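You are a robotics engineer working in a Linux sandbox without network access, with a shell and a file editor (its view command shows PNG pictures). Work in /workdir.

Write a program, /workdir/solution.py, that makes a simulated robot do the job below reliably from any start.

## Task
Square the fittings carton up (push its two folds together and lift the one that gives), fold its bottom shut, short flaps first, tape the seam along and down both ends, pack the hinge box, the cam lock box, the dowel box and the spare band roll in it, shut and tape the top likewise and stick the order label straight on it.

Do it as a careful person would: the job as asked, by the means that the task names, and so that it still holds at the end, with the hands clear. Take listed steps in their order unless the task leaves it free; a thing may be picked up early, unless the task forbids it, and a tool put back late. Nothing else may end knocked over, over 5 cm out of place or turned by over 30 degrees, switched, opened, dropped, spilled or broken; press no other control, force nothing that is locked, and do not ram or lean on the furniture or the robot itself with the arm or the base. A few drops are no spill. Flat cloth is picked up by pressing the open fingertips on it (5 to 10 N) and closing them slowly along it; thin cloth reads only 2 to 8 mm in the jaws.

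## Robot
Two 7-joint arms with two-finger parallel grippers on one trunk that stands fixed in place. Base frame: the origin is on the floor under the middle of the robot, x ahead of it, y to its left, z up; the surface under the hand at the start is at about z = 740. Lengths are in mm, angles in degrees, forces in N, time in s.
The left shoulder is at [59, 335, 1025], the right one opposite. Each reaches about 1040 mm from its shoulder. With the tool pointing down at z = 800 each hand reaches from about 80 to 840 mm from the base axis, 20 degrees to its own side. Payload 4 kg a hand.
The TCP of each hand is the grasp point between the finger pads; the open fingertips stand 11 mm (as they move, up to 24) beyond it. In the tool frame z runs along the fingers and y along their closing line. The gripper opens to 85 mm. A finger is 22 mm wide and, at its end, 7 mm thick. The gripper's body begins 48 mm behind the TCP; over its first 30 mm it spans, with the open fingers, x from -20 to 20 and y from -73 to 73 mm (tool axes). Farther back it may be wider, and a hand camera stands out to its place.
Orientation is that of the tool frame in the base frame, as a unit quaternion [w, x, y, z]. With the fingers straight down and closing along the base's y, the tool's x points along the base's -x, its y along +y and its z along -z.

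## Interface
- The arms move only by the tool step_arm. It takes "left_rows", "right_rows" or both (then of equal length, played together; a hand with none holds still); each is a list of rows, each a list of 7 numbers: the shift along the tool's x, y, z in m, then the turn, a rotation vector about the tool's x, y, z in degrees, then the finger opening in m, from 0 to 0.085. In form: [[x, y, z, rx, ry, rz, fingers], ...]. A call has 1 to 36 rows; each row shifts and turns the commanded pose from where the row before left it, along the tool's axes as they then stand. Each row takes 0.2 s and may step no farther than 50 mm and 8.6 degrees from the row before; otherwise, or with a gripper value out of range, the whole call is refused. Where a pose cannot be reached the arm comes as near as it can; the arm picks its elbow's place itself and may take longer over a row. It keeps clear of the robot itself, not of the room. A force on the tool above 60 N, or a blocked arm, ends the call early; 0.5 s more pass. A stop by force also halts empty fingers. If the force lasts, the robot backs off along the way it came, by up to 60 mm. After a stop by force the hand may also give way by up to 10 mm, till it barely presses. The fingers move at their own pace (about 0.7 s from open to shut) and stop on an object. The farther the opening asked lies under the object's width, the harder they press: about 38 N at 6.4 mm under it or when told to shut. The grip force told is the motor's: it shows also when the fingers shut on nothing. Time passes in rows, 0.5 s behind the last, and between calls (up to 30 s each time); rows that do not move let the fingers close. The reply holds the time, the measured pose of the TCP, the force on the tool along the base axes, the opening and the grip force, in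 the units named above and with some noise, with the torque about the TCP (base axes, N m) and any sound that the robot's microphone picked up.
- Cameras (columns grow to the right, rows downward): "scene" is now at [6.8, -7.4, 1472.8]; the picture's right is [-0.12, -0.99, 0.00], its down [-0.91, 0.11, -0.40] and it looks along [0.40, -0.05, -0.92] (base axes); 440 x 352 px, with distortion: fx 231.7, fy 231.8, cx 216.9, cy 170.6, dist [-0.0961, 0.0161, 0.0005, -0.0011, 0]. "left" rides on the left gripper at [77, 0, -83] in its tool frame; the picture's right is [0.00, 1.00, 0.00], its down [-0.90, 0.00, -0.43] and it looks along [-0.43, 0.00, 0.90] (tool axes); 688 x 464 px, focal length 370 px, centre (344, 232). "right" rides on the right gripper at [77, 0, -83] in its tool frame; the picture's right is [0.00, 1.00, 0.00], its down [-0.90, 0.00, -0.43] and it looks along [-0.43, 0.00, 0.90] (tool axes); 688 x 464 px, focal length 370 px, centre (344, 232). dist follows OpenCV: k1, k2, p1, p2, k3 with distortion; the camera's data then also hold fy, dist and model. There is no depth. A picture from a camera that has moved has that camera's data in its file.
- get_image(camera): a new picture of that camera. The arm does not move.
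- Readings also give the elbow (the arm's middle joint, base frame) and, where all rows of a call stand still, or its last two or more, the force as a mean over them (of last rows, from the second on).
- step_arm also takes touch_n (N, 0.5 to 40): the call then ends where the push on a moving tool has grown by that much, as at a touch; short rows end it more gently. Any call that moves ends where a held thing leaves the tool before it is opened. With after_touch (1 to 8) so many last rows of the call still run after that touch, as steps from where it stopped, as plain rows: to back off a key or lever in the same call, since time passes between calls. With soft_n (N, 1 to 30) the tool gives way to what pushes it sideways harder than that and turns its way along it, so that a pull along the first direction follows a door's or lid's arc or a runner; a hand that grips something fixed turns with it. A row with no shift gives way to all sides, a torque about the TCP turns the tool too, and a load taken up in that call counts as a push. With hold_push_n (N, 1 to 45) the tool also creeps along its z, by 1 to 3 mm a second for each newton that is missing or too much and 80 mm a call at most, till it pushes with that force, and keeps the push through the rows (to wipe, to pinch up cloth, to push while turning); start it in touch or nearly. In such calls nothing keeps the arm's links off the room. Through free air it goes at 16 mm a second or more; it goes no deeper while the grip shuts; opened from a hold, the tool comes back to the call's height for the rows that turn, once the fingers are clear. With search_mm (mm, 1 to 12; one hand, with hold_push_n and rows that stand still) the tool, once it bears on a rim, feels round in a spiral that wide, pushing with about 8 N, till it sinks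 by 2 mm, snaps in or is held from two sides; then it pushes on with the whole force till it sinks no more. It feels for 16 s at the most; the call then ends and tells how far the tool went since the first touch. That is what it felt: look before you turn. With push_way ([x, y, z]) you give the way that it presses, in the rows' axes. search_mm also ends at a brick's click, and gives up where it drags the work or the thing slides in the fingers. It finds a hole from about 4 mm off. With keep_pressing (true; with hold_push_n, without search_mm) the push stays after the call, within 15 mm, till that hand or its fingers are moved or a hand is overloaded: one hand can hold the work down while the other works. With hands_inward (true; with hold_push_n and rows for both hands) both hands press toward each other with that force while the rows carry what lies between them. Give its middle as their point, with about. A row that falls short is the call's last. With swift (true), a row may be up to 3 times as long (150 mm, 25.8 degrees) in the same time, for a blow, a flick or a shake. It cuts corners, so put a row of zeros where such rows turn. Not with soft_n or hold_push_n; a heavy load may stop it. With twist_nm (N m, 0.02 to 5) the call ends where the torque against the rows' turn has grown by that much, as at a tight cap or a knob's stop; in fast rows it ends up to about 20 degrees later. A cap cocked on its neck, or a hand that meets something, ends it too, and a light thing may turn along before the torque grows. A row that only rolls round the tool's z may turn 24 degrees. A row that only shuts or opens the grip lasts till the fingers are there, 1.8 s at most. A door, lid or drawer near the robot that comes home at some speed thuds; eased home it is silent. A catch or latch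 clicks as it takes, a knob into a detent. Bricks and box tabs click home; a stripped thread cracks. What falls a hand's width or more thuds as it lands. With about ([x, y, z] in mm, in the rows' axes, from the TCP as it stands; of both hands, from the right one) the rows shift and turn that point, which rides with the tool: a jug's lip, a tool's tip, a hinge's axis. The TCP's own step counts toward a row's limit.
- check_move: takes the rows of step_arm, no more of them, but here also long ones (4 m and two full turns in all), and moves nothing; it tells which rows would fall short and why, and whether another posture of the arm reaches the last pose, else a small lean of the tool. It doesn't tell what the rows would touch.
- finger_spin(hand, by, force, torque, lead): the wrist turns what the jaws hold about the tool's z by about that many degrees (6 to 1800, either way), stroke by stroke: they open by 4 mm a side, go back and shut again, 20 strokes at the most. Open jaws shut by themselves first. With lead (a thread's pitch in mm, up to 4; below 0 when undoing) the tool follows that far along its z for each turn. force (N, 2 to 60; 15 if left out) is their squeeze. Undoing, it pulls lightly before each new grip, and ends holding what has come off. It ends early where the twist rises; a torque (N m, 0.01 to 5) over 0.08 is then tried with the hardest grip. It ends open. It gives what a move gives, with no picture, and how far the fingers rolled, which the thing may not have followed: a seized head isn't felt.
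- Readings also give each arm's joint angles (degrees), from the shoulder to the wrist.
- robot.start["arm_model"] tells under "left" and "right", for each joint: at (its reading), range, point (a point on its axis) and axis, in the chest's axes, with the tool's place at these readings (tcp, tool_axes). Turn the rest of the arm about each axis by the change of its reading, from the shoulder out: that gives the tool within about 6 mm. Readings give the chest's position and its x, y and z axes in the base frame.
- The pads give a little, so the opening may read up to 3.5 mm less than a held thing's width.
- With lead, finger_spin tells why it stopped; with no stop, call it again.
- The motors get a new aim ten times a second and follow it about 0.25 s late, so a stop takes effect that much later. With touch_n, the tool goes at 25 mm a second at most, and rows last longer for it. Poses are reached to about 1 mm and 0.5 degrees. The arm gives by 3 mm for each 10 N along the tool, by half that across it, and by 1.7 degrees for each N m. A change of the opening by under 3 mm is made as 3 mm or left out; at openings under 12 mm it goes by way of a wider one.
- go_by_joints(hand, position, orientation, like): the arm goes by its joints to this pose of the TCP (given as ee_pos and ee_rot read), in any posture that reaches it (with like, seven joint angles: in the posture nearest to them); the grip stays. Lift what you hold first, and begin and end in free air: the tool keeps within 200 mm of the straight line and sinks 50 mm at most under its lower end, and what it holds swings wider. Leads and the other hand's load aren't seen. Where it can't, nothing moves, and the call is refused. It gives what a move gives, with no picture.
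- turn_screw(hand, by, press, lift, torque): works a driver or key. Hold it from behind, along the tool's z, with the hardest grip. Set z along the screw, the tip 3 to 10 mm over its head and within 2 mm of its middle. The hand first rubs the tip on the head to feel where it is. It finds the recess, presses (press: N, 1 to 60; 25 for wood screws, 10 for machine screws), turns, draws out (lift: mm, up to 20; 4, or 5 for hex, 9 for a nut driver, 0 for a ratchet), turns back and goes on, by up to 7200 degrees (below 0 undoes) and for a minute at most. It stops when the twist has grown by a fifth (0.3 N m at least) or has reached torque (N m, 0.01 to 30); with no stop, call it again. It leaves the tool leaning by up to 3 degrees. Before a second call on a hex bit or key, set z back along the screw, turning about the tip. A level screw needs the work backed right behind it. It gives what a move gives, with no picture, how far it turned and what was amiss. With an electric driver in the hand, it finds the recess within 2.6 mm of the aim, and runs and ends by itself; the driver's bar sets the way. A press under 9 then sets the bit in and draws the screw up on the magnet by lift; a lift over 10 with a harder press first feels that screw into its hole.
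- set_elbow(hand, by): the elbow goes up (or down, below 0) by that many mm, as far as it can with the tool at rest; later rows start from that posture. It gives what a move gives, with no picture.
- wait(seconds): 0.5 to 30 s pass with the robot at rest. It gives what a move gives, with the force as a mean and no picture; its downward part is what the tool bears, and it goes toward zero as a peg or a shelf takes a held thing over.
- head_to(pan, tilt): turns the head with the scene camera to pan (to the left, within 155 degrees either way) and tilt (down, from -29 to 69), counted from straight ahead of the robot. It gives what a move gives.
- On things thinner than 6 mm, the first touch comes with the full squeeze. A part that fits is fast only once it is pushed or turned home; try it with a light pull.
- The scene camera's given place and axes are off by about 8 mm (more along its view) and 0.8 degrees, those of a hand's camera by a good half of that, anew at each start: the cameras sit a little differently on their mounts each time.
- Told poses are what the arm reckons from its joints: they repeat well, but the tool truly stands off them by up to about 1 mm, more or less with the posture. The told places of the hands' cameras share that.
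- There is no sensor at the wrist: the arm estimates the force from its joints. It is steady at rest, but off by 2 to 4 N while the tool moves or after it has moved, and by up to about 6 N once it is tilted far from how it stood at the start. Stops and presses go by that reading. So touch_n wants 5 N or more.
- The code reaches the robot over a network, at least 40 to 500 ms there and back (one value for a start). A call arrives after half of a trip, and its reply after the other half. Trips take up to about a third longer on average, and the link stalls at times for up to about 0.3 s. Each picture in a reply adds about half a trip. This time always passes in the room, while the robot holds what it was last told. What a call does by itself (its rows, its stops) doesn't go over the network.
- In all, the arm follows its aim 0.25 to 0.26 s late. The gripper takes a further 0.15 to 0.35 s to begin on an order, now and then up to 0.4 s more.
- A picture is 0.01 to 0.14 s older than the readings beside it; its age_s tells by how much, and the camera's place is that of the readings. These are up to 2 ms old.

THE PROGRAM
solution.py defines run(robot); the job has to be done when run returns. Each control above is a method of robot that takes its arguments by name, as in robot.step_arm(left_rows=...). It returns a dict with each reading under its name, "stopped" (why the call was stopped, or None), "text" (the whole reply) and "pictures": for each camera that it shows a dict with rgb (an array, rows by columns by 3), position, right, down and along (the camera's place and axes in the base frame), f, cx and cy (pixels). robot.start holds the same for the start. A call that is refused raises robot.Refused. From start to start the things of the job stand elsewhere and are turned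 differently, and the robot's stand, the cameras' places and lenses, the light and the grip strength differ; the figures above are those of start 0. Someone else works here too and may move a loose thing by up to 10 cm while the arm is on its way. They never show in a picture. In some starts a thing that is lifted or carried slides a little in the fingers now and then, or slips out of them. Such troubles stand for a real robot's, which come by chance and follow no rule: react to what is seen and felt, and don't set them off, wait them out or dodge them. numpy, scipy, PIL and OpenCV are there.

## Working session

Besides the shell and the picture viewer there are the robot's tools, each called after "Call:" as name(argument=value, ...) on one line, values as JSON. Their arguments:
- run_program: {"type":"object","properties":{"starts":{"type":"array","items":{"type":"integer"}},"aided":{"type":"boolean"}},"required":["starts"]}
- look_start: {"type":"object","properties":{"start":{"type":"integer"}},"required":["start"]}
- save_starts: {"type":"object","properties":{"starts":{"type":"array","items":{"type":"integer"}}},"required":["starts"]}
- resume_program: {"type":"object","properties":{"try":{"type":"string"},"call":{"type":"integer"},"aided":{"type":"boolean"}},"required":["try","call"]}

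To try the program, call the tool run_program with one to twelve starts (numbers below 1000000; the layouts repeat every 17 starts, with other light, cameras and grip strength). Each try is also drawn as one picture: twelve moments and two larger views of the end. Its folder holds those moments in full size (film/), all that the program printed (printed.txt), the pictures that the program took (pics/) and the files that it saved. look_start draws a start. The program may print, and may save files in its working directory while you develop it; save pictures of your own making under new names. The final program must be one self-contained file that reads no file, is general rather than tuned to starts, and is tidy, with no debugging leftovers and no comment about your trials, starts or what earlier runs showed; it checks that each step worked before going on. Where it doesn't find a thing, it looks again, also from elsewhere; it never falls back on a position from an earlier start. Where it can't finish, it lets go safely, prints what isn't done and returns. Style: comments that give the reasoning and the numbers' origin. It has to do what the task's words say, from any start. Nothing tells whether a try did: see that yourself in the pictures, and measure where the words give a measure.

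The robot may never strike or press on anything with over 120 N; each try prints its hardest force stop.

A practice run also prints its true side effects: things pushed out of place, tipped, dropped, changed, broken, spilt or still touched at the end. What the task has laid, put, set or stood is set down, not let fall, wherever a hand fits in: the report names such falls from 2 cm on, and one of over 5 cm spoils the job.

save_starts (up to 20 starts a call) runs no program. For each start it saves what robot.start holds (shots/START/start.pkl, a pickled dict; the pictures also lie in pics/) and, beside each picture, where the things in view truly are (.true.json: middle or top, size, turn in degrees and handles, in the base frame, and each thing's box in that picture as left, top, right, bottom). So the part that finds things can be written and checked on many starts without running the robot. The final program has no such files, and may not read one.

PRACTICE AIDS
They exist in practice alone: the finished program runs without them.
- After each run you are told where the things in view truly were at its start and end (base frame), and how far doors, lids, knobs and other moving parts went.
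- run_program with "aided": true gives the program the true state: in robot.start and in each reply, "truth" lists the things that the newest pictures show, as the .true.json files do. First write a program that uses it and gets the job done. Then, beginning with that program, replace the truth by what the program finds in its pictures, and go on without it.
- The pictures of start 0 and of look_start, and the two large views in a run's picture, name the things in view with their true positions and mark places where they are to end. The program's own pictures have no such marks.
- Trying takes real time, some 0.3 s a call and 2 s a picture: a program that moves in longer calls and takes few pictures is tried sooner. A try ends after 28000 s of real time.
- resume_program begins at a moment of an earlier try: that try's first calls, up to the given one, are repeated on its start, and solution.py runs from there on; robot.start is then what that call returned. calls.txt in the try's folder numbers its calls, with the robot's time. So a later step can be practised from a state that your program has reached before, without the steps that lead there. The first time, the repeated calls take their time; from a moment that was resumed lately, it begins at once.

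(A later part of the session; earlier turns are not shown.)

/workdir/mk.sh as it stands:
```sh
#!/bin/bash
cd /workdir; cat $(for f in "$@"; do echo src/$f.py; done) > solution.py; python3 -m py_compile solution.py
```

```bash
cd /workdir && ./mk.sh core eyes skills job && cut -c1-200 runs/067_start211/log.txt | grep -v "step_arm" | head -60
```

```text
== 5 test call 196
!! Trying to test: TEST.
197 let_go:2384  l[488 362 1114] e[-0 -0 -0] F[0 1 -1] g85/0 |   # t705 [-75 17 -87 94 22 66 -14]
198 let_go:2384  r[549 -264 1094] e[-2 -0 -0] F[-0 -0 1] g85/0 |   # t710 [-21 35 -60 64 30 95 -30]
199 let_go:2385  l[500 362 1080] e[0 -0 -0] F[1 1 -0] g85/0 |   # t712 [-68 19 -81 98 25 60 -18]
200 let_go:2388  r[499 -358 1079] e[-1 -0 -1] F[-0 -0 1] g85/0 |   # t715 [-66 15 -76 98 20 59 -14]
201 vantages:1084  l[630 358 1083] e[-0 1 -0] F[1 1 -1] g85/0 r[630 -350 1084] e[-0 -0 1] F[1 0 0] g85/0 |   # t718 [-49 33 -68 82 32 59 -21] [-47 31 -65 82 28 57 -19]
  see carton 0.8 l+r+s sh [83 20 14 83 9 17 17 17 0 50 50 50 21 48 [604 115 864] y-25.3 form 5 [-1 90 90 90 90] moved [-1 -3] -1  cpu 9.1
  see hinge  0.9 l+r+s sh [89] [674 403 740] y-143.1   moved [-0 -0] 0  cpu 0.1
  see cam lo 0.7 l+r+s sh [65 55 40 43 20 39 18 26 20 54 0 0 0 0 0 [533 430 740] y-113.2   moved [-0 -0] -0  cpu 1.6
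  see dowel  0.0 l+r+s sh [50 47 23 23 10 50 17 13 27 50 0 0 0 0 0 [507 544 740] y0.0   moved [0 0] 0  cpu 1.5
  see spare  0.9 l+r+s sh [90] [861 282 740] y3.8   moved [-0 -0] 0  cpu 0.1
  see order  0.7 l+r+s sh [74] [546 -394 815] y-352.3   moved [0 -0] -0  cpu 0.1
205 vantages:1084  l[600 158 1084] e[-1 -0 1] F[-0 -0 -2] g85/0 r[600 -150 1083] e[-0 -0 0] F[-0 -2 1] g85/0 |   # t734 [-22 28 -62 85 37 58 -47] [-18 26 -57 84 34 57 -46]
  see dowel  0.0 l+r+s sh [27 23 23 20 23 23 20 27 13 27 0 0 0 0 0 [507 544 740] y0.0   moved [0 0] 0  cpu 1.3
209 vantages:1084  l[771 268 1082] e[0 0 -1] F[0 0 -1] g85/0 r[771 -260 1083] e[0 0 -0] F[-0 1 0] g85/0 |   # t739 [-18 48 -57 49 41 71 -24] [-16 47 -52 49 37 70 -23]
  see dowel  0.0 l+r+s sh [27 23 23 13 17 27 20 20 13 27 0 0 0 0 0 [507 544 740] y0.0   moved [0 0] 0  cpu 1.3
213 vantages:1084  l[490 267 1083] e[-0 -1 0] F[-1 2 -2] g85/0 r[490 -260 1084] e[0 0 1] F[-1 -1 0] g85/0 |   # t744 [-74 16 -93 105 19 49 -27] [-72 8 -84 104 7 48 -16]
214 by_joints:388 J r[490 -260 1083] e[0 0 -0] F[1 -0 1] g85/0 |   # t746 [-70 18 -94 105 25 51 -33]
  see dowel  0.9 l+r+s sh [94] [505 545 740] y-0.2   moved [-2 1] -0  cpu 0.1
218 vantages:1084  l[631 358 1082] e[0 0 -1] F[0 1 -1] g85/0 r[630 -350 1083] e[0 0 0] F[0 -0 1] g85/0 |   # t749 [-49 34 -69 82 32 59 -21] [-49 35 -72 82 36 60 -25]
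222 find_fallen_gun:1643  l[500 361 1080] e[-0 -1 -0] F[0 1 -1] g85/0 |   # t753 [-68 18 -80 98 24 60 -17]
223 find_fallen_gun:1646  r[474 -67 1041] e[-1 0 1] F[0 -1 0] g85/0 |   # t756 [-21 16 -67 108 36 39 -69]
225 find_fallen_gun:1646  r[476 91 1040] e[0 0 -1] F[1 -0 1] g85/0 |   # t759 [42 44 -43 60 59 95 -75]
  fallen True near [546 12 775] sh [82 82 81 81 70] [624 -12 740] y-16 [24 -4 179]  cpu 12.1
  -> pick_gun_up False
227 drag_gun:1714  l[500 363 1080] e[0 1 0] F[1 0 -0] g85/0 |   # t774 [-68 18 -80 98 24 60 -18]
228 drag_gun:1715  r[683 -69 1058] e[0 -0 1] F[0 -1 1] g0/22 |   # t777 [-14 57 -84 59 51 72 14]
229 drag_gun:1716  r[683 -68 881] e[0 0 -1] F[0 0 1] g0/23 |   # t785 [-18 68 -74 77 60 52 8]
230 drag_gun:1716  r[682 -69 836] e[-0 -0 -0] F[0 0 2] g0/23 |   # t788 [-18 71 -72 79 64 47 6]
231 drag_gun:1717  r[684 -70 825] e[0 0 0] F[-0 0 2] g0/22 |  STOP stopped in row 5 (right hand): the force on the tool changed by as much as was asked; the commanded pose now lies on the row's lin # 
232 drag_gun:1718  r[685 -70 824] e[1 -1 6] F[2 -2 9] g0/18 |   # t791 [-18 72 -71 79 66 46 5]
233 drag_gun:1719  r[562 -170 824] e[1 2 5] F[2 1 8] g0/22 |   # t797 [-37 63 -71 109 71 35 -4]
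234 drag_gun:1720  r[561 -171 880] e[-0 1 2] F[0 -1 -0] g0/23 |   # t798 [-39 60 -78 106 63 42 1]
235 drag_gun:1721  r[561 -170 1080] e[-0 2 2] F[-1 -1 1] g0/23 |   # t800 [-41 49 -96 86 44 68 11]
236 vantages:1084  l[630 358 1083] e[0 0 -0] F[-1 0 -0] g85/0 r[629 -349 1085] e[-1 1 2] F[1 0 0] g85/0 |   # t803 [-49 33 -68 82 32 59 -21] [-50 38 -79 82 42 64 -29]
240 find_fallen_gun:1643  l[500 362 1080] e[-0 -0 -0] F[-0 0 -2] g85/0 |   # t806 [-68 18 -80 98 23 60 -17]
241 find_fallen_gun:1646  r[498 -243 1040] e[-1 0 -1] F[-0 -0 1] g85/0 |   # t809 [-67 27 -93 113 35 40 -44]
243 find_fallen_gun:1646  r[500 -85 1041] e[1 0 0] F[1 -0 0] g85/0 |   # t812 [12 30 -55 89 57 81 -74]
  fallen True near [570 -164 775] sh [75 67 67 67 67] [506 -100 740] y-16 [25 -5 177]  cpu 12.9
245 pick_gun_up:1680  l[501 361 1081] e[1 -1 1] F[-0 1 -1] g85/0 |   # t828 [-67 18 -80 98 24 60 -17]
246 pick_gun_up:1682  r[472 -89 1020] e[-1 -1 0] F[0 -1 1] g46/0 |   # t831 [-0 35 -59 80 35 83 -75]
247 pick_gun_up:1683  r[473 -87 844] e[-0 2 -1] F[0 0 -0] g46/0 |   # t839 [4 46 -51 97 48 60 -88]
248 pick_gun_up:1683  r[476 -90 770] e[-0 1 -0] F[1 0 1] g46/0 |   # t843 [6 53 -45 100 55 51 -93]
249 pick_gun_up:1684  r[476 -90 770] e[-0 1 -0] F[0 -0 1] g22/28 |   # t845 [6 53 -45 100 55 51 -93]
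  lift right 2 0
250 lift_gun:1503  r[476 -90 800] e[-1 1 -1] F[-1 0 -3] g22/28 |   # t846 [4 51 -48 98 52 55 -90]
251 lift_gun:1504  r[476 -90 1131] e[-0 1 1] F[-0 -1 -4] g22/27 |   # t849 [3 33 -62 62 34 101 -70]
  -> pick_gun_up True
252 hand_gun_over:1747  r[550 -112 1140] e[-0 1 -0] F[0 -1 -4] g22/28 |   # t854 [-48 70 -82 92 -27 49 -79]
253 hand_gun_over:1748  l[550 12 1109] e[0 0 -1] F[2 2 3] g50/0 |   # t860 [-36 69 -76 95 -39 39 -67]
254 hand_gun_over:1749  l[550 -98 1109] e[0 -0 -1] F[0 3 3] g50/0 |   # t865 [-23 71 -78 92 -44 28 -63]
255 hand_gun_over:1750  l[550 -98 1109] e[-0 -0 -1] F[-1 3 3] g22/27 |   # t867 [-23 71 -78 92 -44 28 -63]
256 hand_gun_over:1754  r[549 -112 1140] e[-0 -0 0] F[1 -2 -1] g51/0 |   # t869 [-48 70 -82 92 -27 49 -79]
257 hand_gun_over:1755  r[550 -223 1140] e[0 -1 0] F[0 -0 0] g51/0 |   # t872 [-57 70 -79 85 -25 66 -81]
258 hand_gun_over:1756  r[501 -358 1080] e[1 0 0] F[1 -0 1] g50/0 |   # t878 [-68 26 -91 98 36 65 -28]
  -> free_gun_spot [559 -141 740] y0
259 lay_gun:1519  l[512 -96 1042] e[1 -1 -0] F[1 0 -2] g22/28 |   # t884 [34 50 -33 34 24 100 -52]
260 lay_gun:1525  l[544 -128 868] e[-1 0 -1] F[-1 0 0] g22/27 |   # t892 [34 62 -31 42 27 81 -55]
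261 lay_gun:1525  l[559 -141 797] e[-0 0 0] F[-0 -0 -2] g22/27 |   # t896 [34 69 -31 40 30 76 -55]
```

```bash
cd /workdir && awk 'length>132' solution.py | wc -l; python3 -m pyflakes solution.py 2>&1 | head; wc solution.py; grep -n -i -E "trial|start [0-9]|earlier run|TEST|debug|print\(" solution.py; cat ends.py; cat ev.sh
```

```text
0
python3.13: No module named pyflakes
  2442  16512 124335 solution.py
463:# leaves alone. Each has a test on a, b and the brightness over the table's, and a mix of R, G and B that falls
874:        return min(-cv2.pointPolygonTest(hull, (x, y), True) for hull in hulls for x, y, _ in points)
1823:def footprint(size):
1835:    under, fingers = footprint(good_size(eyes, name))
1837:    grips = [eyes.place[other].put(footprint(good_size(eyes, other))[1])
2426:                print(f'Trying to {self.steps[stage][0]}: {trouble}.')
2434:            print(f'Clearing the hands: {trouble}.')
2438:        print('Not done: ' + '; '.join(undone) + '.' if undone else 'The carton is packed, taped and labelled.')
#!/usr/bin/env python3
# ends.py RUN : per start, the last right picture (label) and the two bare_seam pictures
import sys,glob,re,json
import numpy as np
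from PIL import Image, ImageDraw
tiles=[]
for d in sorted(glob.glob(f'runs/{sys.argv[1]}_start*')):
    key=lambda f:int(f.split('/')[-1].split('_')[0])
    r=sorted(glob.glob(d+'/pics/*_right.png'),key=key)[-1]
    seams=[]
    for f in sorted(glob.glob(d+'/pics/*_left.png'),key=key):
        j=json.load(open(f[:-3]+'json')); a=j.get('along') or j.get('forward')
        if abs(a[2]+.884)<.006 and a[0]>.3: seams.append((round(j['position'][2]>1095),f))
    last={k:f for k,f in seams}
    col=Image.new('RGB',(130,450))
    for k,f in enumerate([last.get(1),last.get(0)]):
        if f: col.paste(Image.open(f).crop((60,80,500,384)).rotate(-90 if 0 else 90,expand=True).resize((130,150)),(0,150*k))
    col.paste(Image.open(r).crop((204,72,484,392)).resize((130,150)),(0,300))
    ImageDraw.Draw(col).text((2,2),d.split('start')[1],fill=(255,255,0)); tiles.append(np.array(col))
Image.fromarray(np.hstack(tiles)).save('v/a.png')
#!/bin/bash
# ev.sh dir pattern [after] [before]
sed 's/ *#.*//; s/the commanded pose.*//; s/the force on the tool changed by as much as was asked/TOUCH/; s/ cpu.*//' /workdir/runs/$1/log.txt | grep -E -A${3:-0} -B${4:-0} "$2" | cut -c1-${W:-190}
```

```bash
cd /workdir && rm -rf src_068 && cp -r src src_068 && cp solution.py solution_068.bak && tail -3 solution.py
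```

```text
def run(robot):
    Job(robot).run()
```

Call:
run_program(starts=[216,217,218,219,220,221,222,223,224,225,226,227])

```text
start 216: the program ran to its end; ended at 1408 s after 561 calls; force stops 0; side effects: none; picture: runs/068_start216/film.png
truly, at the start (base frame, mm): fittings carton middle [515.0, 65.0, 742.0], turned -90.0 degrees; hinge box middle [687.0, 256.0, 757.0], turned 19.0 degrees; fittings carton inside top [473.0, 65.0, 818.0], turned -90.0 degrees; cam lock box middle [399.0, 284.0, 755.0], turned -126.0 degrees; dowel box middle [501.0, 453.0, 756.0], turned -93.0 degrees; spare band roll middle [591.0, 345.0, 751.0], turned -175.0 degrees; order label middle [552.0, -450.0, 815.0], turned -90.0 degrees; fittings carton back bottom flap middle [429.0, -85.0, 751.0], turned to 0.0 degrees (shut 90.0, open 0.0); fittings carton left wall middle [515.0, 100.0, 748.0], turned to 2.0 degrees (shut 90.0, open 0.0); fittings carton left top flap middle [597.0, 100.0, 748.0], turned to 0.0 degrees (shut 90.0, open 0.0); fittings carton back wall middle [515.0, -85.0, 751.0], turned to 178.0 degrees (shut 90.0, open 0.0); fittings carton front bottom flap middle [429.0, 65.0, 742.0], turned to 0.0 degrees (shut 90.0, open 0.0); fittings carton left bottom flap middle [433.0, 100.0, 748.0], turned to 0.0 degrees (shut 90.0, open 0.0); fittings carton front top flap middle [601.0, 65.0, 742.0], turned to 0.0 degrees (shut 90.0, open 0.0); fittings carton back top flap middle [601.0, -85.0, 751.0], turned to 0.0 degrees (shut 90.0, open 0.0); red tape gun middle [538.0, -295.0, 769.0], turned 0.0 degrees
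truly, at the end (base frame, mm): fittings carton middle [548.0, 234.0, 790.0], turned -15.0 degrees; order label middle [542.0, 196.0, 840.0], turned -104.0 degrees; fittings carton front top flap middle [538.0, 197.0, 838.0], turned to 90.3 degrees (shut 90.0, open 0.0); fittings carton left top flap middle [459.0, 179.0, 834.0], turned to 90.0 degrees (shut 90.0, open 0.0); fittings carton back top flap middle [522.0, 121.0, 838.0], turned to 90.2 degrees (shut 90.0, open 0.0); order label dispenser middle [602.0, -450.0, 777.0], turned -90.0 degrees; red tape gun middle [539.0, -294.0, 769.0], turned 0.0 degrees; fittings carton left wall middle [422.0, 188.0, 790.0], turned to 88.6 degrees (shut 90.0, open 0.0); fittings carton right wall middle [638.0, 130.0, 790.0], turned to 88.6 degrees (shut 90.0, open 0.0); fittings carton back wall middle [512.0, 84.0, 790.0], turned to 91.4 degrees (shut 90.0, open 0.0)
truly, parts that move: fittings carton back bottom flap turns from 90 (shut) to 0 (open) degrees: 0 at the start, 0 to 90.3 on the way, 90 at the end; fittings carton left wall turns from 90 (shut) to 0 (open) degrees: 2 at the start, 2 to 135 on the way, 88.6 at the end; fittings carton left top flap turns from 90 (shut) to 0 (open) degrees: 0 at the start, 0 to 125.8 on the way, 90 at the end; fittings carton back wall turns from 90 (shut) to 0 (open) degrees: 178 at the start, 45 to 178 on the way, 91.4 at the end; fittings carton front bottom flap turns from 90 (shut) to 0 (open) degrees: 0 at the start, 0 to 90.5 on the way, 90 at the end; fittings carton left bottom flap turns from 90 (shut) to 0 (open) degrees: 0 at the start, 0 to 121 on the way, 89.7 at the end; fittings carton front top flap turns from 90 (shut) to 0 (open) degrees: 0 at the start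, -1.3 to 90.3 on the way, 90.3 at the end; fittings carton back top flap turns from 90 (shut) to 0 (open) degrees: 0 at the start, -1 to 90.5 on the way, 90.2 at the end
Trying to pack it and fold the short top flaps: the spare band roll slipped out of the fingers.
The carton is packed, taped and labelled.

start 217: the program ran to its end; ended at 1367 s after 565 calls; force stops 0; side effects: none; picture: runs/068_start217/film.png
truly, at the start (base frame, mm): fittings carton middle [662.0, 140.0, 742.0], turned -75.0 degrees; hinge box middle [663.0, 331.0, 757.0], turned 22.0 degrees; fittings carton inside top [621.0, 129.0, 818.0], turned -75.0 degrees; cam lock box middle [483.0, 296.0, 755.0], turned 66.0 degrees; dowel box middle [502.0, 419.0, 756.0], turned -105.0 degrees; spare band roll middle [772.0, 479.0, 751.0], turned -138.0 degrees; order label middle [675.0, -428.0, 815.0], turned -95.0 degrees; fittings carton back bottom flap middle [617.0, -27.0, 751.0], turned to 0.0 degrees (shut 90.0, open 0.0); fittings carton front bottom flap middle [578.0, 118.0, 742.0], turned to 0.0 degrees (shut 90.0, open 0.0); fittings carton left bottom flap middle [573.0, 153.0, 748.0], turned to 0.0 degrees (shut 90.0, open 0.0); fittings carton right bottom flap middle [629.0, -60.0, 744.0], turned to -0.0 degrees (shut 90.0, open 0.0); fittings carton back wall middle [700.0, -5.0, 751.0], turned to 178.0 degrees (shut 90.0, open 0.0); red tape gun middle [608.0, -249.0, 769.0], turned -7.0 degrees; fittings carton left wall middle [653.0, 174.0, 748.0], turned to 2.0 degrees (shut 90.0, open 0.0)
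truly, at the end (base frame, mm): fittings carton middle [637.0, 191.0, 790.0], turned -25.0 degrees; order label middle [626.0, 159.0, 840.0], turned -115.0 degrees; fittings carton left top flap middle [540.0, 153.0, 834.0], turned to 90.0 degrees (shut 90.0, open 0.0); fittings carton front top flap middle [620.0, 156.0, 838.0], turned to 90.3 degrees (shut 90.0, open 0.0); fittings carton left wall middle [505.0, 168.0, 790.0], turned to 88.4 degrees (shut 90.0, open 0.0); red tape gun middle [608.0, -247.0, 769.0], turned -7.0 degrees; fittings carton back top flap middle [591.0, 85.0, 838.0], turned to 90.2 degrees (shut 90.0, open 0.0); order label dispenser middle [725.0, -433.0, 777.0], turned -95.0 degrees; fittings carton back wall middle [575.0, 50.0, 790.0], turned to 91.6 degrees (shut 90.0, open 0.0)
truly, parts that move: fittings carton back bottom flap turns from 90 (shut) to 0 (open) degrees: 0 at the start, 0 to 90.3 on the way, 90 at the end; fittings carton front bottom flap turns from 90 (shut) to 0 (open) degrees: 0 at the start, 0 to 90.5 on the way, 90 at the end; fittings carton left bottom flap turns from 90 (shut) to 0 (open) degrees: 0 at the start, 0 to 131.4 on the way, 89.7 at the end; fittings carton right bottom flap turns from 90 (shut) to 0 (open) degrees: -0 at the start, -0 to 123.4 on the way, 89.7 at the end; fittings carton back wall turns from 90 (shut) to 0 (open) degrees: 178 at the start, 45 to 178 on the way, 91.6 at the end; fittings carton left wall turns from 90 (shut) to 0 (open) degrees: 2 at the start, 2 to 135 on the way, 88.4 at the end; fittings carton left top flap turns from 90 (shut) to 0 (open) degrees: 0 at the start, 0 to 128.7 on the way, 90 at the end; fittings carton front top flap turns from 90 (shut) to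 0 (open) degrees: 0 at the start, -1.3 to 90.3 on the way, 90.3 at the end
Trying to pack it and fold the short top flaps: the hinge box slipped out of the fingers.
Trying to pack it and fold the short top flaps: the hinge box is not as expected.
Trying to pack it and fold the short top flaps: the dowel box slipped out of the fingers.
The carton is packed, taped and labelled.

start 218: the program ran to its end; ended at 1214 s after 519 calls; force stops 0; side effects: none; picture: runs/068_start218/film.png
truly, at the start (base frame, mm): fittings carton middle [570.0, 76.0, 742.0], turned -84.0 degrees; hinge box middle [712.0, 394.0, 757.0], turned -81.0 degrees; fittings carton inside top [528.0, 71.0, 818.0], turned -84.0 degrees; cam lock box middle [598.0, 311.0, 755.0], turned 38.0 degrees; dowel box middle [488.0, 248.0, 756.0], turned -120.0 degrees; spare band roll middle [506.0, 470.0, 751.0], turned -22.0 degrees; order label middle [654.0, -426.0, 815.0], turned -108.0 degrees; fittings carton back bottom flap middle [499.0, -82.0, 751.0], turned to 0.0 degrees (shut 90.0, open 0.0); fittings carton back wall middle [585.0, -73.0, 751.0], turned to 178.0 degrees (shut 90.0, open 0.0); fittings carton left wall middle [566.0, 111.0, 748.0], turned to 2.0 degrees (shut 90.0, open 0.0); fittings carton left bottom flap middle [484.0, 102.0, 748.0], turned to 0.0 degrees (shut 90.0, open 0.0); fittings carton left top flap middle [648.0, 119.0, 748.0], turned to 0.0 degrees (shut 90.0, open 0.0); red tape gun middle [573.0, -271.0, 769.0], turned -5.0 degrees; fittings carton front bottom flap middle [484.0, 67.0, 742.0], turned to 0.0 degrees (shut 90.0, open 0.0); fittings carton front top flap middle [656.0, 84.0, 742.0], turned to 0.0 degrees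 (shut 90.0, open 0.0); fittings carton back top flap middle [671.0, -65.0, 751.0], turned to 0.0 degrees (shut 90.0, open 0.0)
truly, at the end (base frame, mm): fittings carton middle [646.0, 169.0, 790.0], turned -25.0 degrees; order label middle [632.0, 139.0, 840.0], turned -115.0 degrees; red tape gun middle [572.0, -271.0, 769.0], turned -6.0 degrees; fittings carton left top flap middle [547.0, 130.0, 834.0], turned to 90.0 degrees (shut 90.0, open 0.0); fittings carton front top flap middle [630.0, 134.0, 838.0], turned to 90.3 degrees (shut 90.0, open 0.0); fittings carton left wall middle [512.0, 145.0, 790.0], turned to 89.9 degrees (shut 90.0, open 0.0); order label dispenser middle [702.0, -442.0, 777.0], turned -108.0 degrees; fittings carton back top flap middle [598.0, 64.0, 838.0], turned to 90.2 degrees (shut 90.0, open 0.0); fittings carton back wall middle [582.0, 29.0, 790.0], turned to 90.1 degrees (shut 90.0, open 0.0)
truly, parts that move: fittings carton back bottom flap turns from 90 (shut) to 0 (open) degrees: 0 at the start, 0 to 90.3 on the way, 90 at the end; fittings carton back wall turns from 90 (shut) to 0 (open) degrees: 178 at the start, 45 to 178 on the way, 90.1 at the end; fittings carton left wall turns from 90 (shut) to 0 (open) degrees: 2 at the start, 2 to 135 on the way, 89.9 at the end; fittings carton left bottom flap turns from 90 (shut) to 0 (open) degrees: 0 at the start, 0 to 126.8 on the way, 89.7 at the end; fittings carton left top flap turns from 90 (shut) to 0 (open) degrees: 0 at the start, 0 to 126.3 on the way, 90 at the end; fittings carton front bottom flap turns from 90 (shut) to 0 (open) degrees: 0 at the start, 0 to 90.6 on the way, 90 at the end; fittings carton front top flap turns from 90 (shut) to 0 (open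) degrees: 0 at the start, -1.1 to 90.3 on the way, 90.3 at the end; fittings carton back top flap turns from 90 (shut) to 0 (open) degrees: 0 at the start, -0.8 to 90.6 on the way, 90.2 at the end
The carton is packed, taped and labelled.

start 219: the program ran to its end; ended at 1344 s after 542 calls; force stops 0; side effects: none; picture: runs/068_start219/film.png
truly, at the start (base frame, mm): fittings carton middle [528.0, 55.0, 742.0], turned -87.0 degrees; hinge box middle [788.0, 189.0, 757.0], turned 3.0 degrees; fittings carton inside top [485.0, 53.0, 818.0], turned -87.0 degrees; cam lock box middle [637.0, 233.0, 755.0], turned -61.0 degrees; dowel box middle [769.0, 91.0, 756.0], turned -174.0 degrees; spare band roll middle [527.0, 336.0, 751.0], turned 178.0 degrees; order label middle [555.0, -514.0, 815.0], turned -71.0 degrees; fittings carton back wall middle [535.0, -95.0, 751.0], turned to 178.0 degrees (shut 90.0, open 0.0); fittings carton back bottom flap middle [449.0, -99.0, 751.0], turned to 0.0 degrees (shut 90.0, open 0.0); fittings carton left wall middle [526.0, 90.0, 748.0], turned to 2.0 degrees (shut 90.0, open 0.0); fittings carton left bottom flap middle [443.0, 86.0, 748.0], turned to 0.0 degrees (shut 90.0, open 0.0); fittings carton back top flap middle [621.0, -90.0, 751.0], turned to 0.0 degrees (shut 90.0, open 0.0); fittings carton left top flap middle [608.0, 94.0, 748.0], turned to 0.0 degrees (shut 90.0, open 0.0); red tape gun middle [652.0, -331.0, 769.0], turned 1.0 degrees; fittings carton front bottom flap middle [441.0, 51.0, 742.0], turned to 0.0 degrees (shut 90.0, open 0.0); fittings carton front top flap middle [614.0, 60.0, 742.0], turned to 0.0 degrees (shut 90.0, open 0.0)
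truly, at the end (base frame, mm): fittings carton middle [642.0, 212.0, 790.0], turned -20.0 degrees; order label middle [632.0, 180.0, 840.0], turned -111.0 degrees; fittings carton left top flap middle [547.0, 165.0, 834.0], turned to 90.0 degrees (shut 90.0, open 0.0); fittings carton front top flap middle [629.0, 176.0, 838.0], turned to 90.3 degrees (shut 90.0, open 0.0); fittings carton left wall middle [511.0, 177.0, 790.0], turned to 89.3 degrees (shut 90.0, open 0.0); order label dispenser middle [603.0, -498.0, 777.0], turned -71.0 degrees; fittings carton back top flap middle [604.0, 103.0, 838.0], turned to 90.2 degrees (shut 90.0, open 0.0); red tape gun middle [654.0, -330.0, 769.0], turned 2.0 degrees; fittings carton back wall middle [591.0, 67.0, 790.0], turned to 90.7 degrees (shut 90.0, open 0.0)
truly, parts that move: fittings carton back wall turns from 90 (shut) to 0 (open) degrees: 178 at the start, 45 to 178 on the way, 90.7 at the end; fittings carton back bottom flap turns from 90 (shut) to 0 (open) degrees: 0 at the start, 0 to 90.3 on the way, 90 at the end; fittings carton left wall turns from 90 (shut) to 0 (open) degrees: 2 at the start, 2 to 135 on the way, 89.3 at the end; fittings carton left bottom flap turns from 90 (shut) to 0 (open) degrees: 0 at the start, 0 to 131.1 on the way, 89.7 at the end; fittings carton back top flap turns from 90 (shut) to 0 (open) degrees: 0 at the start, -0.6 to 90.6 on the way, 90.2 at the end; fittings carton left top flap turns from 90 (shut) to 0 (open) degrees: 0 at the start, 0 to 127.1 on the way, 90 at the end; fittings carton front bottom flap turns from 90 (shut) to 0 (open) degrees: 0 at the start, 0 to 90.6 on the way, 90 at the end; fittings carton front top flap turns from 90 (shut) to 0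 (open) degrees: 0 at the start, -1.2 to 90.3 on the way, 90.3 at the end
The carton is packed, taped and labelled.

start 220: the program ran to its end; ended at 1270 s after 534 calls; force stops 0; side effects: none; picture: runs/068_start220/film.png
truly, at the start (base frame, mm): fittings carton middle [468.0, 90.0, 742.0], turned -96.0 degrees; hinge box middle [650.0, 325.0, 757.0], turned 80.0 degrees; fittings carton inside top [427.0, 95.0, 818.0], turned -96.0 degrees; cam lock box middle [494.0, 353.0, 755.0], turned -93.0 degrees; dowel box middle [401.0, 311.0, 756.0], turned -26.0 degrees; spare band roll middle [453.0, 476.0, 751.0], turned 177.0 degrees; order label middle [472.0, -420.0, 815.0], turned -97.0 degrees; fittings carton back bottom flap middle [367.0, -50.0, 751.0], turned to 0.0 degrees (shut 90.0, open 0.0); fittings carton back wall middle [453.0, -59.0, 751.0], turned to 178.0 degrees (shut 90.0, open 0.0); fittings carton front bottom flap middle [383.0, 99.0, 742.0], turned to 0.0 degrees (shut 90.0, open 0.0); fittings carton left bottom flap middle [390.0, 134.0, 748.0], turned to 0.0 degrees (shut 90.0, open 0.0); fittings carton back top flap middle [539.0, -68.0, 751.0], turned to 0.0 degrees (shut 90.0, open 0.0); fittings carton left wall middle [472.0, 125.0, 748.0], turned to 2.0 degrees (shut 90.0, open 0.0); fittings carton front top flap middle [554.0, 82.0, 742.0], turned to 0.0 degrees (shut 90.0, open 0.0); fittings carton left top flap middle [554.0, 117.0, 748.0], turned to 0.0 degrees (shut 90.0, open 0.0); red tape gun middle [539.0, -265.0, 769.0], turned -6.0 degrees
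truly, at the end (base frame, mm): fittings carton middle [567.0, 255.0, 790.0], turned -10.0 degrees; order label middle [563.0, 222.0, 840.0], turned -101.0 degrees; fittings carton front top flap middle [560.0, 217.0, 838.0], turned to 90.3 degrees (shut 90.0, open 0.0); fittings carton left top flap middle [481.0, 192.0, 834.0], turned to 90.0 degrees (shut 90.0, open 0.0); order label dispenser middle [522.0, -427.0, 777.0], turned -97.0 degrees; fittings carton back top flap middle [547.0, 141.0, 838.0], turned to 90.2 degrees (shut 90.0, open 0.0); red tape gun middle [538.0, -264.0, 769.0], turned -6.0 degrees; fittings carton left wall middle [443.0, 199.0, 790.0], turned to 89.9 degrees (shut 90.0, open 0.0); fittings carton back wall middle [540.0, 104.0, 790.0], turned to 90.1 degrees (shut 90.0, open 0.0)
truly, parts that move: fittings carton back bottom flap turns from 90 (shut) to 0 (open) degrees: 0 at the start, 0 to 90.3 on the way, 90 at the end; fittings carton back wall turns from 90 (shut) to 0 (open) degrees: 178 at the start, 45 to 178 on the way, 90.1 at the end; fittings carton front bottom flap turns from 90 (shut) to 0 (open) degrees: 0 at the start, 0 to 90.6 on the way, 90 at the end; fittings carton left bottom flap turns from 90 (shut) to 0 (open) degrees: 0 at the start, 0 to 131.9 on the way, 89.7 at the end; fittings carton back top flap turns from 90 (shut) to 0 (open) degrees: 0 at the start, -1 to 90.6 on the way, 90.2 at the end; fittings carton left wall turns from 90 (shut) to 0 (open) degrees: 2 at the start, 2 to 135 on the way, 89.9 at the end; fittings carton front top flap turns from 90 (shut) to 0 (open) degrees: 0 at the start, -1.1 to 90.3 on the way, 90.3 at the end; fittings carton left top flap turns from 90 (shut) to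 0 (open) degrees: 0 at the start, 0 to 128.9 on the way, 90 at the end
The carton is packed, taped and labelled.

start 221: the program ran to its end; ended at 1526 s after 567 calls; force stops 0; side effects: none; picture: runs/068_start221/film.png
truly, at the start (base frame, mm): fittings carton middle [473.0, 12.0, 742.0], turned -90.0 degrees; hinge box middle [522.0, 175.0, 757.0], turned -174.0 degrees; fittings carton inside top [431.0, 11.0, 818.0], turned -90.0 degrees; cam lock box middle [489.0, 298.0, 755.0], turned -155.0 degrees; dowel box middle [366.0, 214.0, 756.0], turned -96.0 degrees; spare band roll middle [653.0, 152.0, 751.0], turned -107.0 degrees; order label middle [491.0, -499.0, 815.0], turned -77.0 degrees; fittings carton back wall middle [474.0, -138.0, 751.0], turned to 178.0 degrees (shut 90.0, open 0.0); fittings carton back bottom flap middle [388.0, -139.0, 751.0], turned to 0.0 degrees (shut 90.0, open 0.0); fittings carton back top flap middle [561.0, -137.0, 751.0], turned to 0.0 degrees (shut 90.0, open 0.0); fittings carton left wall middle [473.0, 47.0, 748.0], turned to 2.0 degrees (shut 90.0, open 0.0); fittings carton front bottom flap middle [387.0, 11.0, 742.0], turned to 0.0 degrees (shut 90.0, open 0.0); fittings carton left top flap middle [556.0, 47.0, 748.0], turned to 0.0 degrees (shut 90.0, open 0.0); fittings carton left bottom flap middle [391.0, 46.0, 748.0], turned to 0.0 degrees (shut 90.0, open 0.0); fittings carton front top flap middle [560.0, 12.0, 742.0], turned to 0.0 degrees (shut 90.0, open 0.0); red tape gun middle [502.0, -309.0, 769.0], turned 0.0 degrees
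truly, at the end (base frame, mm): fittings carton middle [533.0, 214.0, 790.0], turned -15.0 degrees; order label middle [526.0, 180.0, 840.0], turned -107.0 degrees; fittings carton front top flap middle [523.0, 177.0, 838.0], turned to 90.3 degrees (shut 90.0, open 0.0); fittings carton left top flap middle [442.0, 158.0, 834.0], turned to 90.0 degrees (shut 90.0, open 0.0); order label dispenser middle [541.0, -488.0, 777.0], turned -77.0 degrees; fittings carton back top flap middle [504.0, 102.0, 838.0], turned to 90.2 degrees (shut 90.0, open 0.0); red tape gun middle [503.0, -307.0, 769.0], turned 0.0 degrees; fittings carton left wall middle [405.0, 167.0, 790.0], turned to 89.9 degrees (shut 90.0, open 0.0); fittings carton back wall middle [494.0, 65.0, 790.0], turned to 90.1 degrees (shut 90.0, open 0.0)
truly, parts that move: fittings carton back wall turns from 90 (shut) to 0 (open) degrees: 178 at the start, 45 to 178 on the way, 90.1 at the end; fittings carton back bottom flap turns from 90 (shut) to 0 (open) degrees: 0 at the start, 0 to 90.3 on the way, 90 at the end; fittings carton back top flap turns from 90 (shut) to 0 (open) degrees: 0 at the start, -0.3 to 90.6 on the way, 90.2 at the end; fittings carton left wall turns from 90 (shut) to 0 (open) degrees: 2 at the start, 2 to 135 on the way, 89.9 at the end; fittings carton front bottom flap turns from 90 (shut) to 0 (open) degrees: 0 at the start, 0 to 90.6 on the way, 90 at the end; fittings carton left top flap turns from 90 (shut) to 0 (open) degrees: 0 at the start, 0 to 127.1 on the way, 90 at the end; fittings carton left bottom flap turns from 90 (shut) to 0 (open) degrees: 0 at the start, 0 to 129.7 on the way, 89.7 at the end; fittings carton front top flap turns from 90 (shut) to 0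 (open) degrees: 0 at the start, -1.1 to 90.3 on the way, 90.3 at the end
The carton is packed, taped and labelled.

start 222: the program ran to its end; ended at 1283 s after 519 calls; force stops 0; side effects: none; picture: runs/068_start222/film.png
truly, at the start (base frame, mm): fittings carton middle [520.0, 139.0, 742.0], turned -33.0 degrees; hinge box middle [747.0, 512.0, 757.0], turned 147.0 degrees; fittings carton inside top [497.0, 104.0, 818.0], turned -33.0 degrees; cam lock box middle [571.0, 311.0, 755.0], turned 144.0 degrees; dowel box middle [562.0, 412.0, 756.0], turned -104.0 degrees; spare band roll middle [612.0, 570.0, 751.0], turned 129.0 degrees; order label middle [489.0, -318.0, 815.0], turned -114.0 degrees; fittings carton left bottom flap middle [446.0, 89.0, 748.0], turned to 0.0 degrees (shut 90.0, open 0.0); fittings carton front bottom flap middle [473.0, 67.0, 742.0], turned to 0.0 degrees (shut 90.0, open 0.0); red tape gun middle [557.0, -135.0, 769.0], turned 7.0 degrees; fittings carton back bottom flap middle [599.0, -15.0, 751.0], turned to 0.0 degrees (shut 90.0, open 0.0); fittings carton left wall middle [490.0, 158.0, 748.0], turned to 2.0 degrees (shut 90.0, open 0.0); fittings carton left top flap middle [535.0, 227.0, 748.0], turned to 0.0 degrees (shut 90.0, open 0.0); fittings carton front top flap middle [567.0, 212.0, 742.0], turned to 0.0 degrees (shut 90.0, open 0.0); fittings carton back wall middle [646.0, 58.0, 751.0], turned to 178.0 degrees (shut 90.0, open 0.0); order label dispenser middle [535.0, -339.0, 777.0], turned -114.0 degrees
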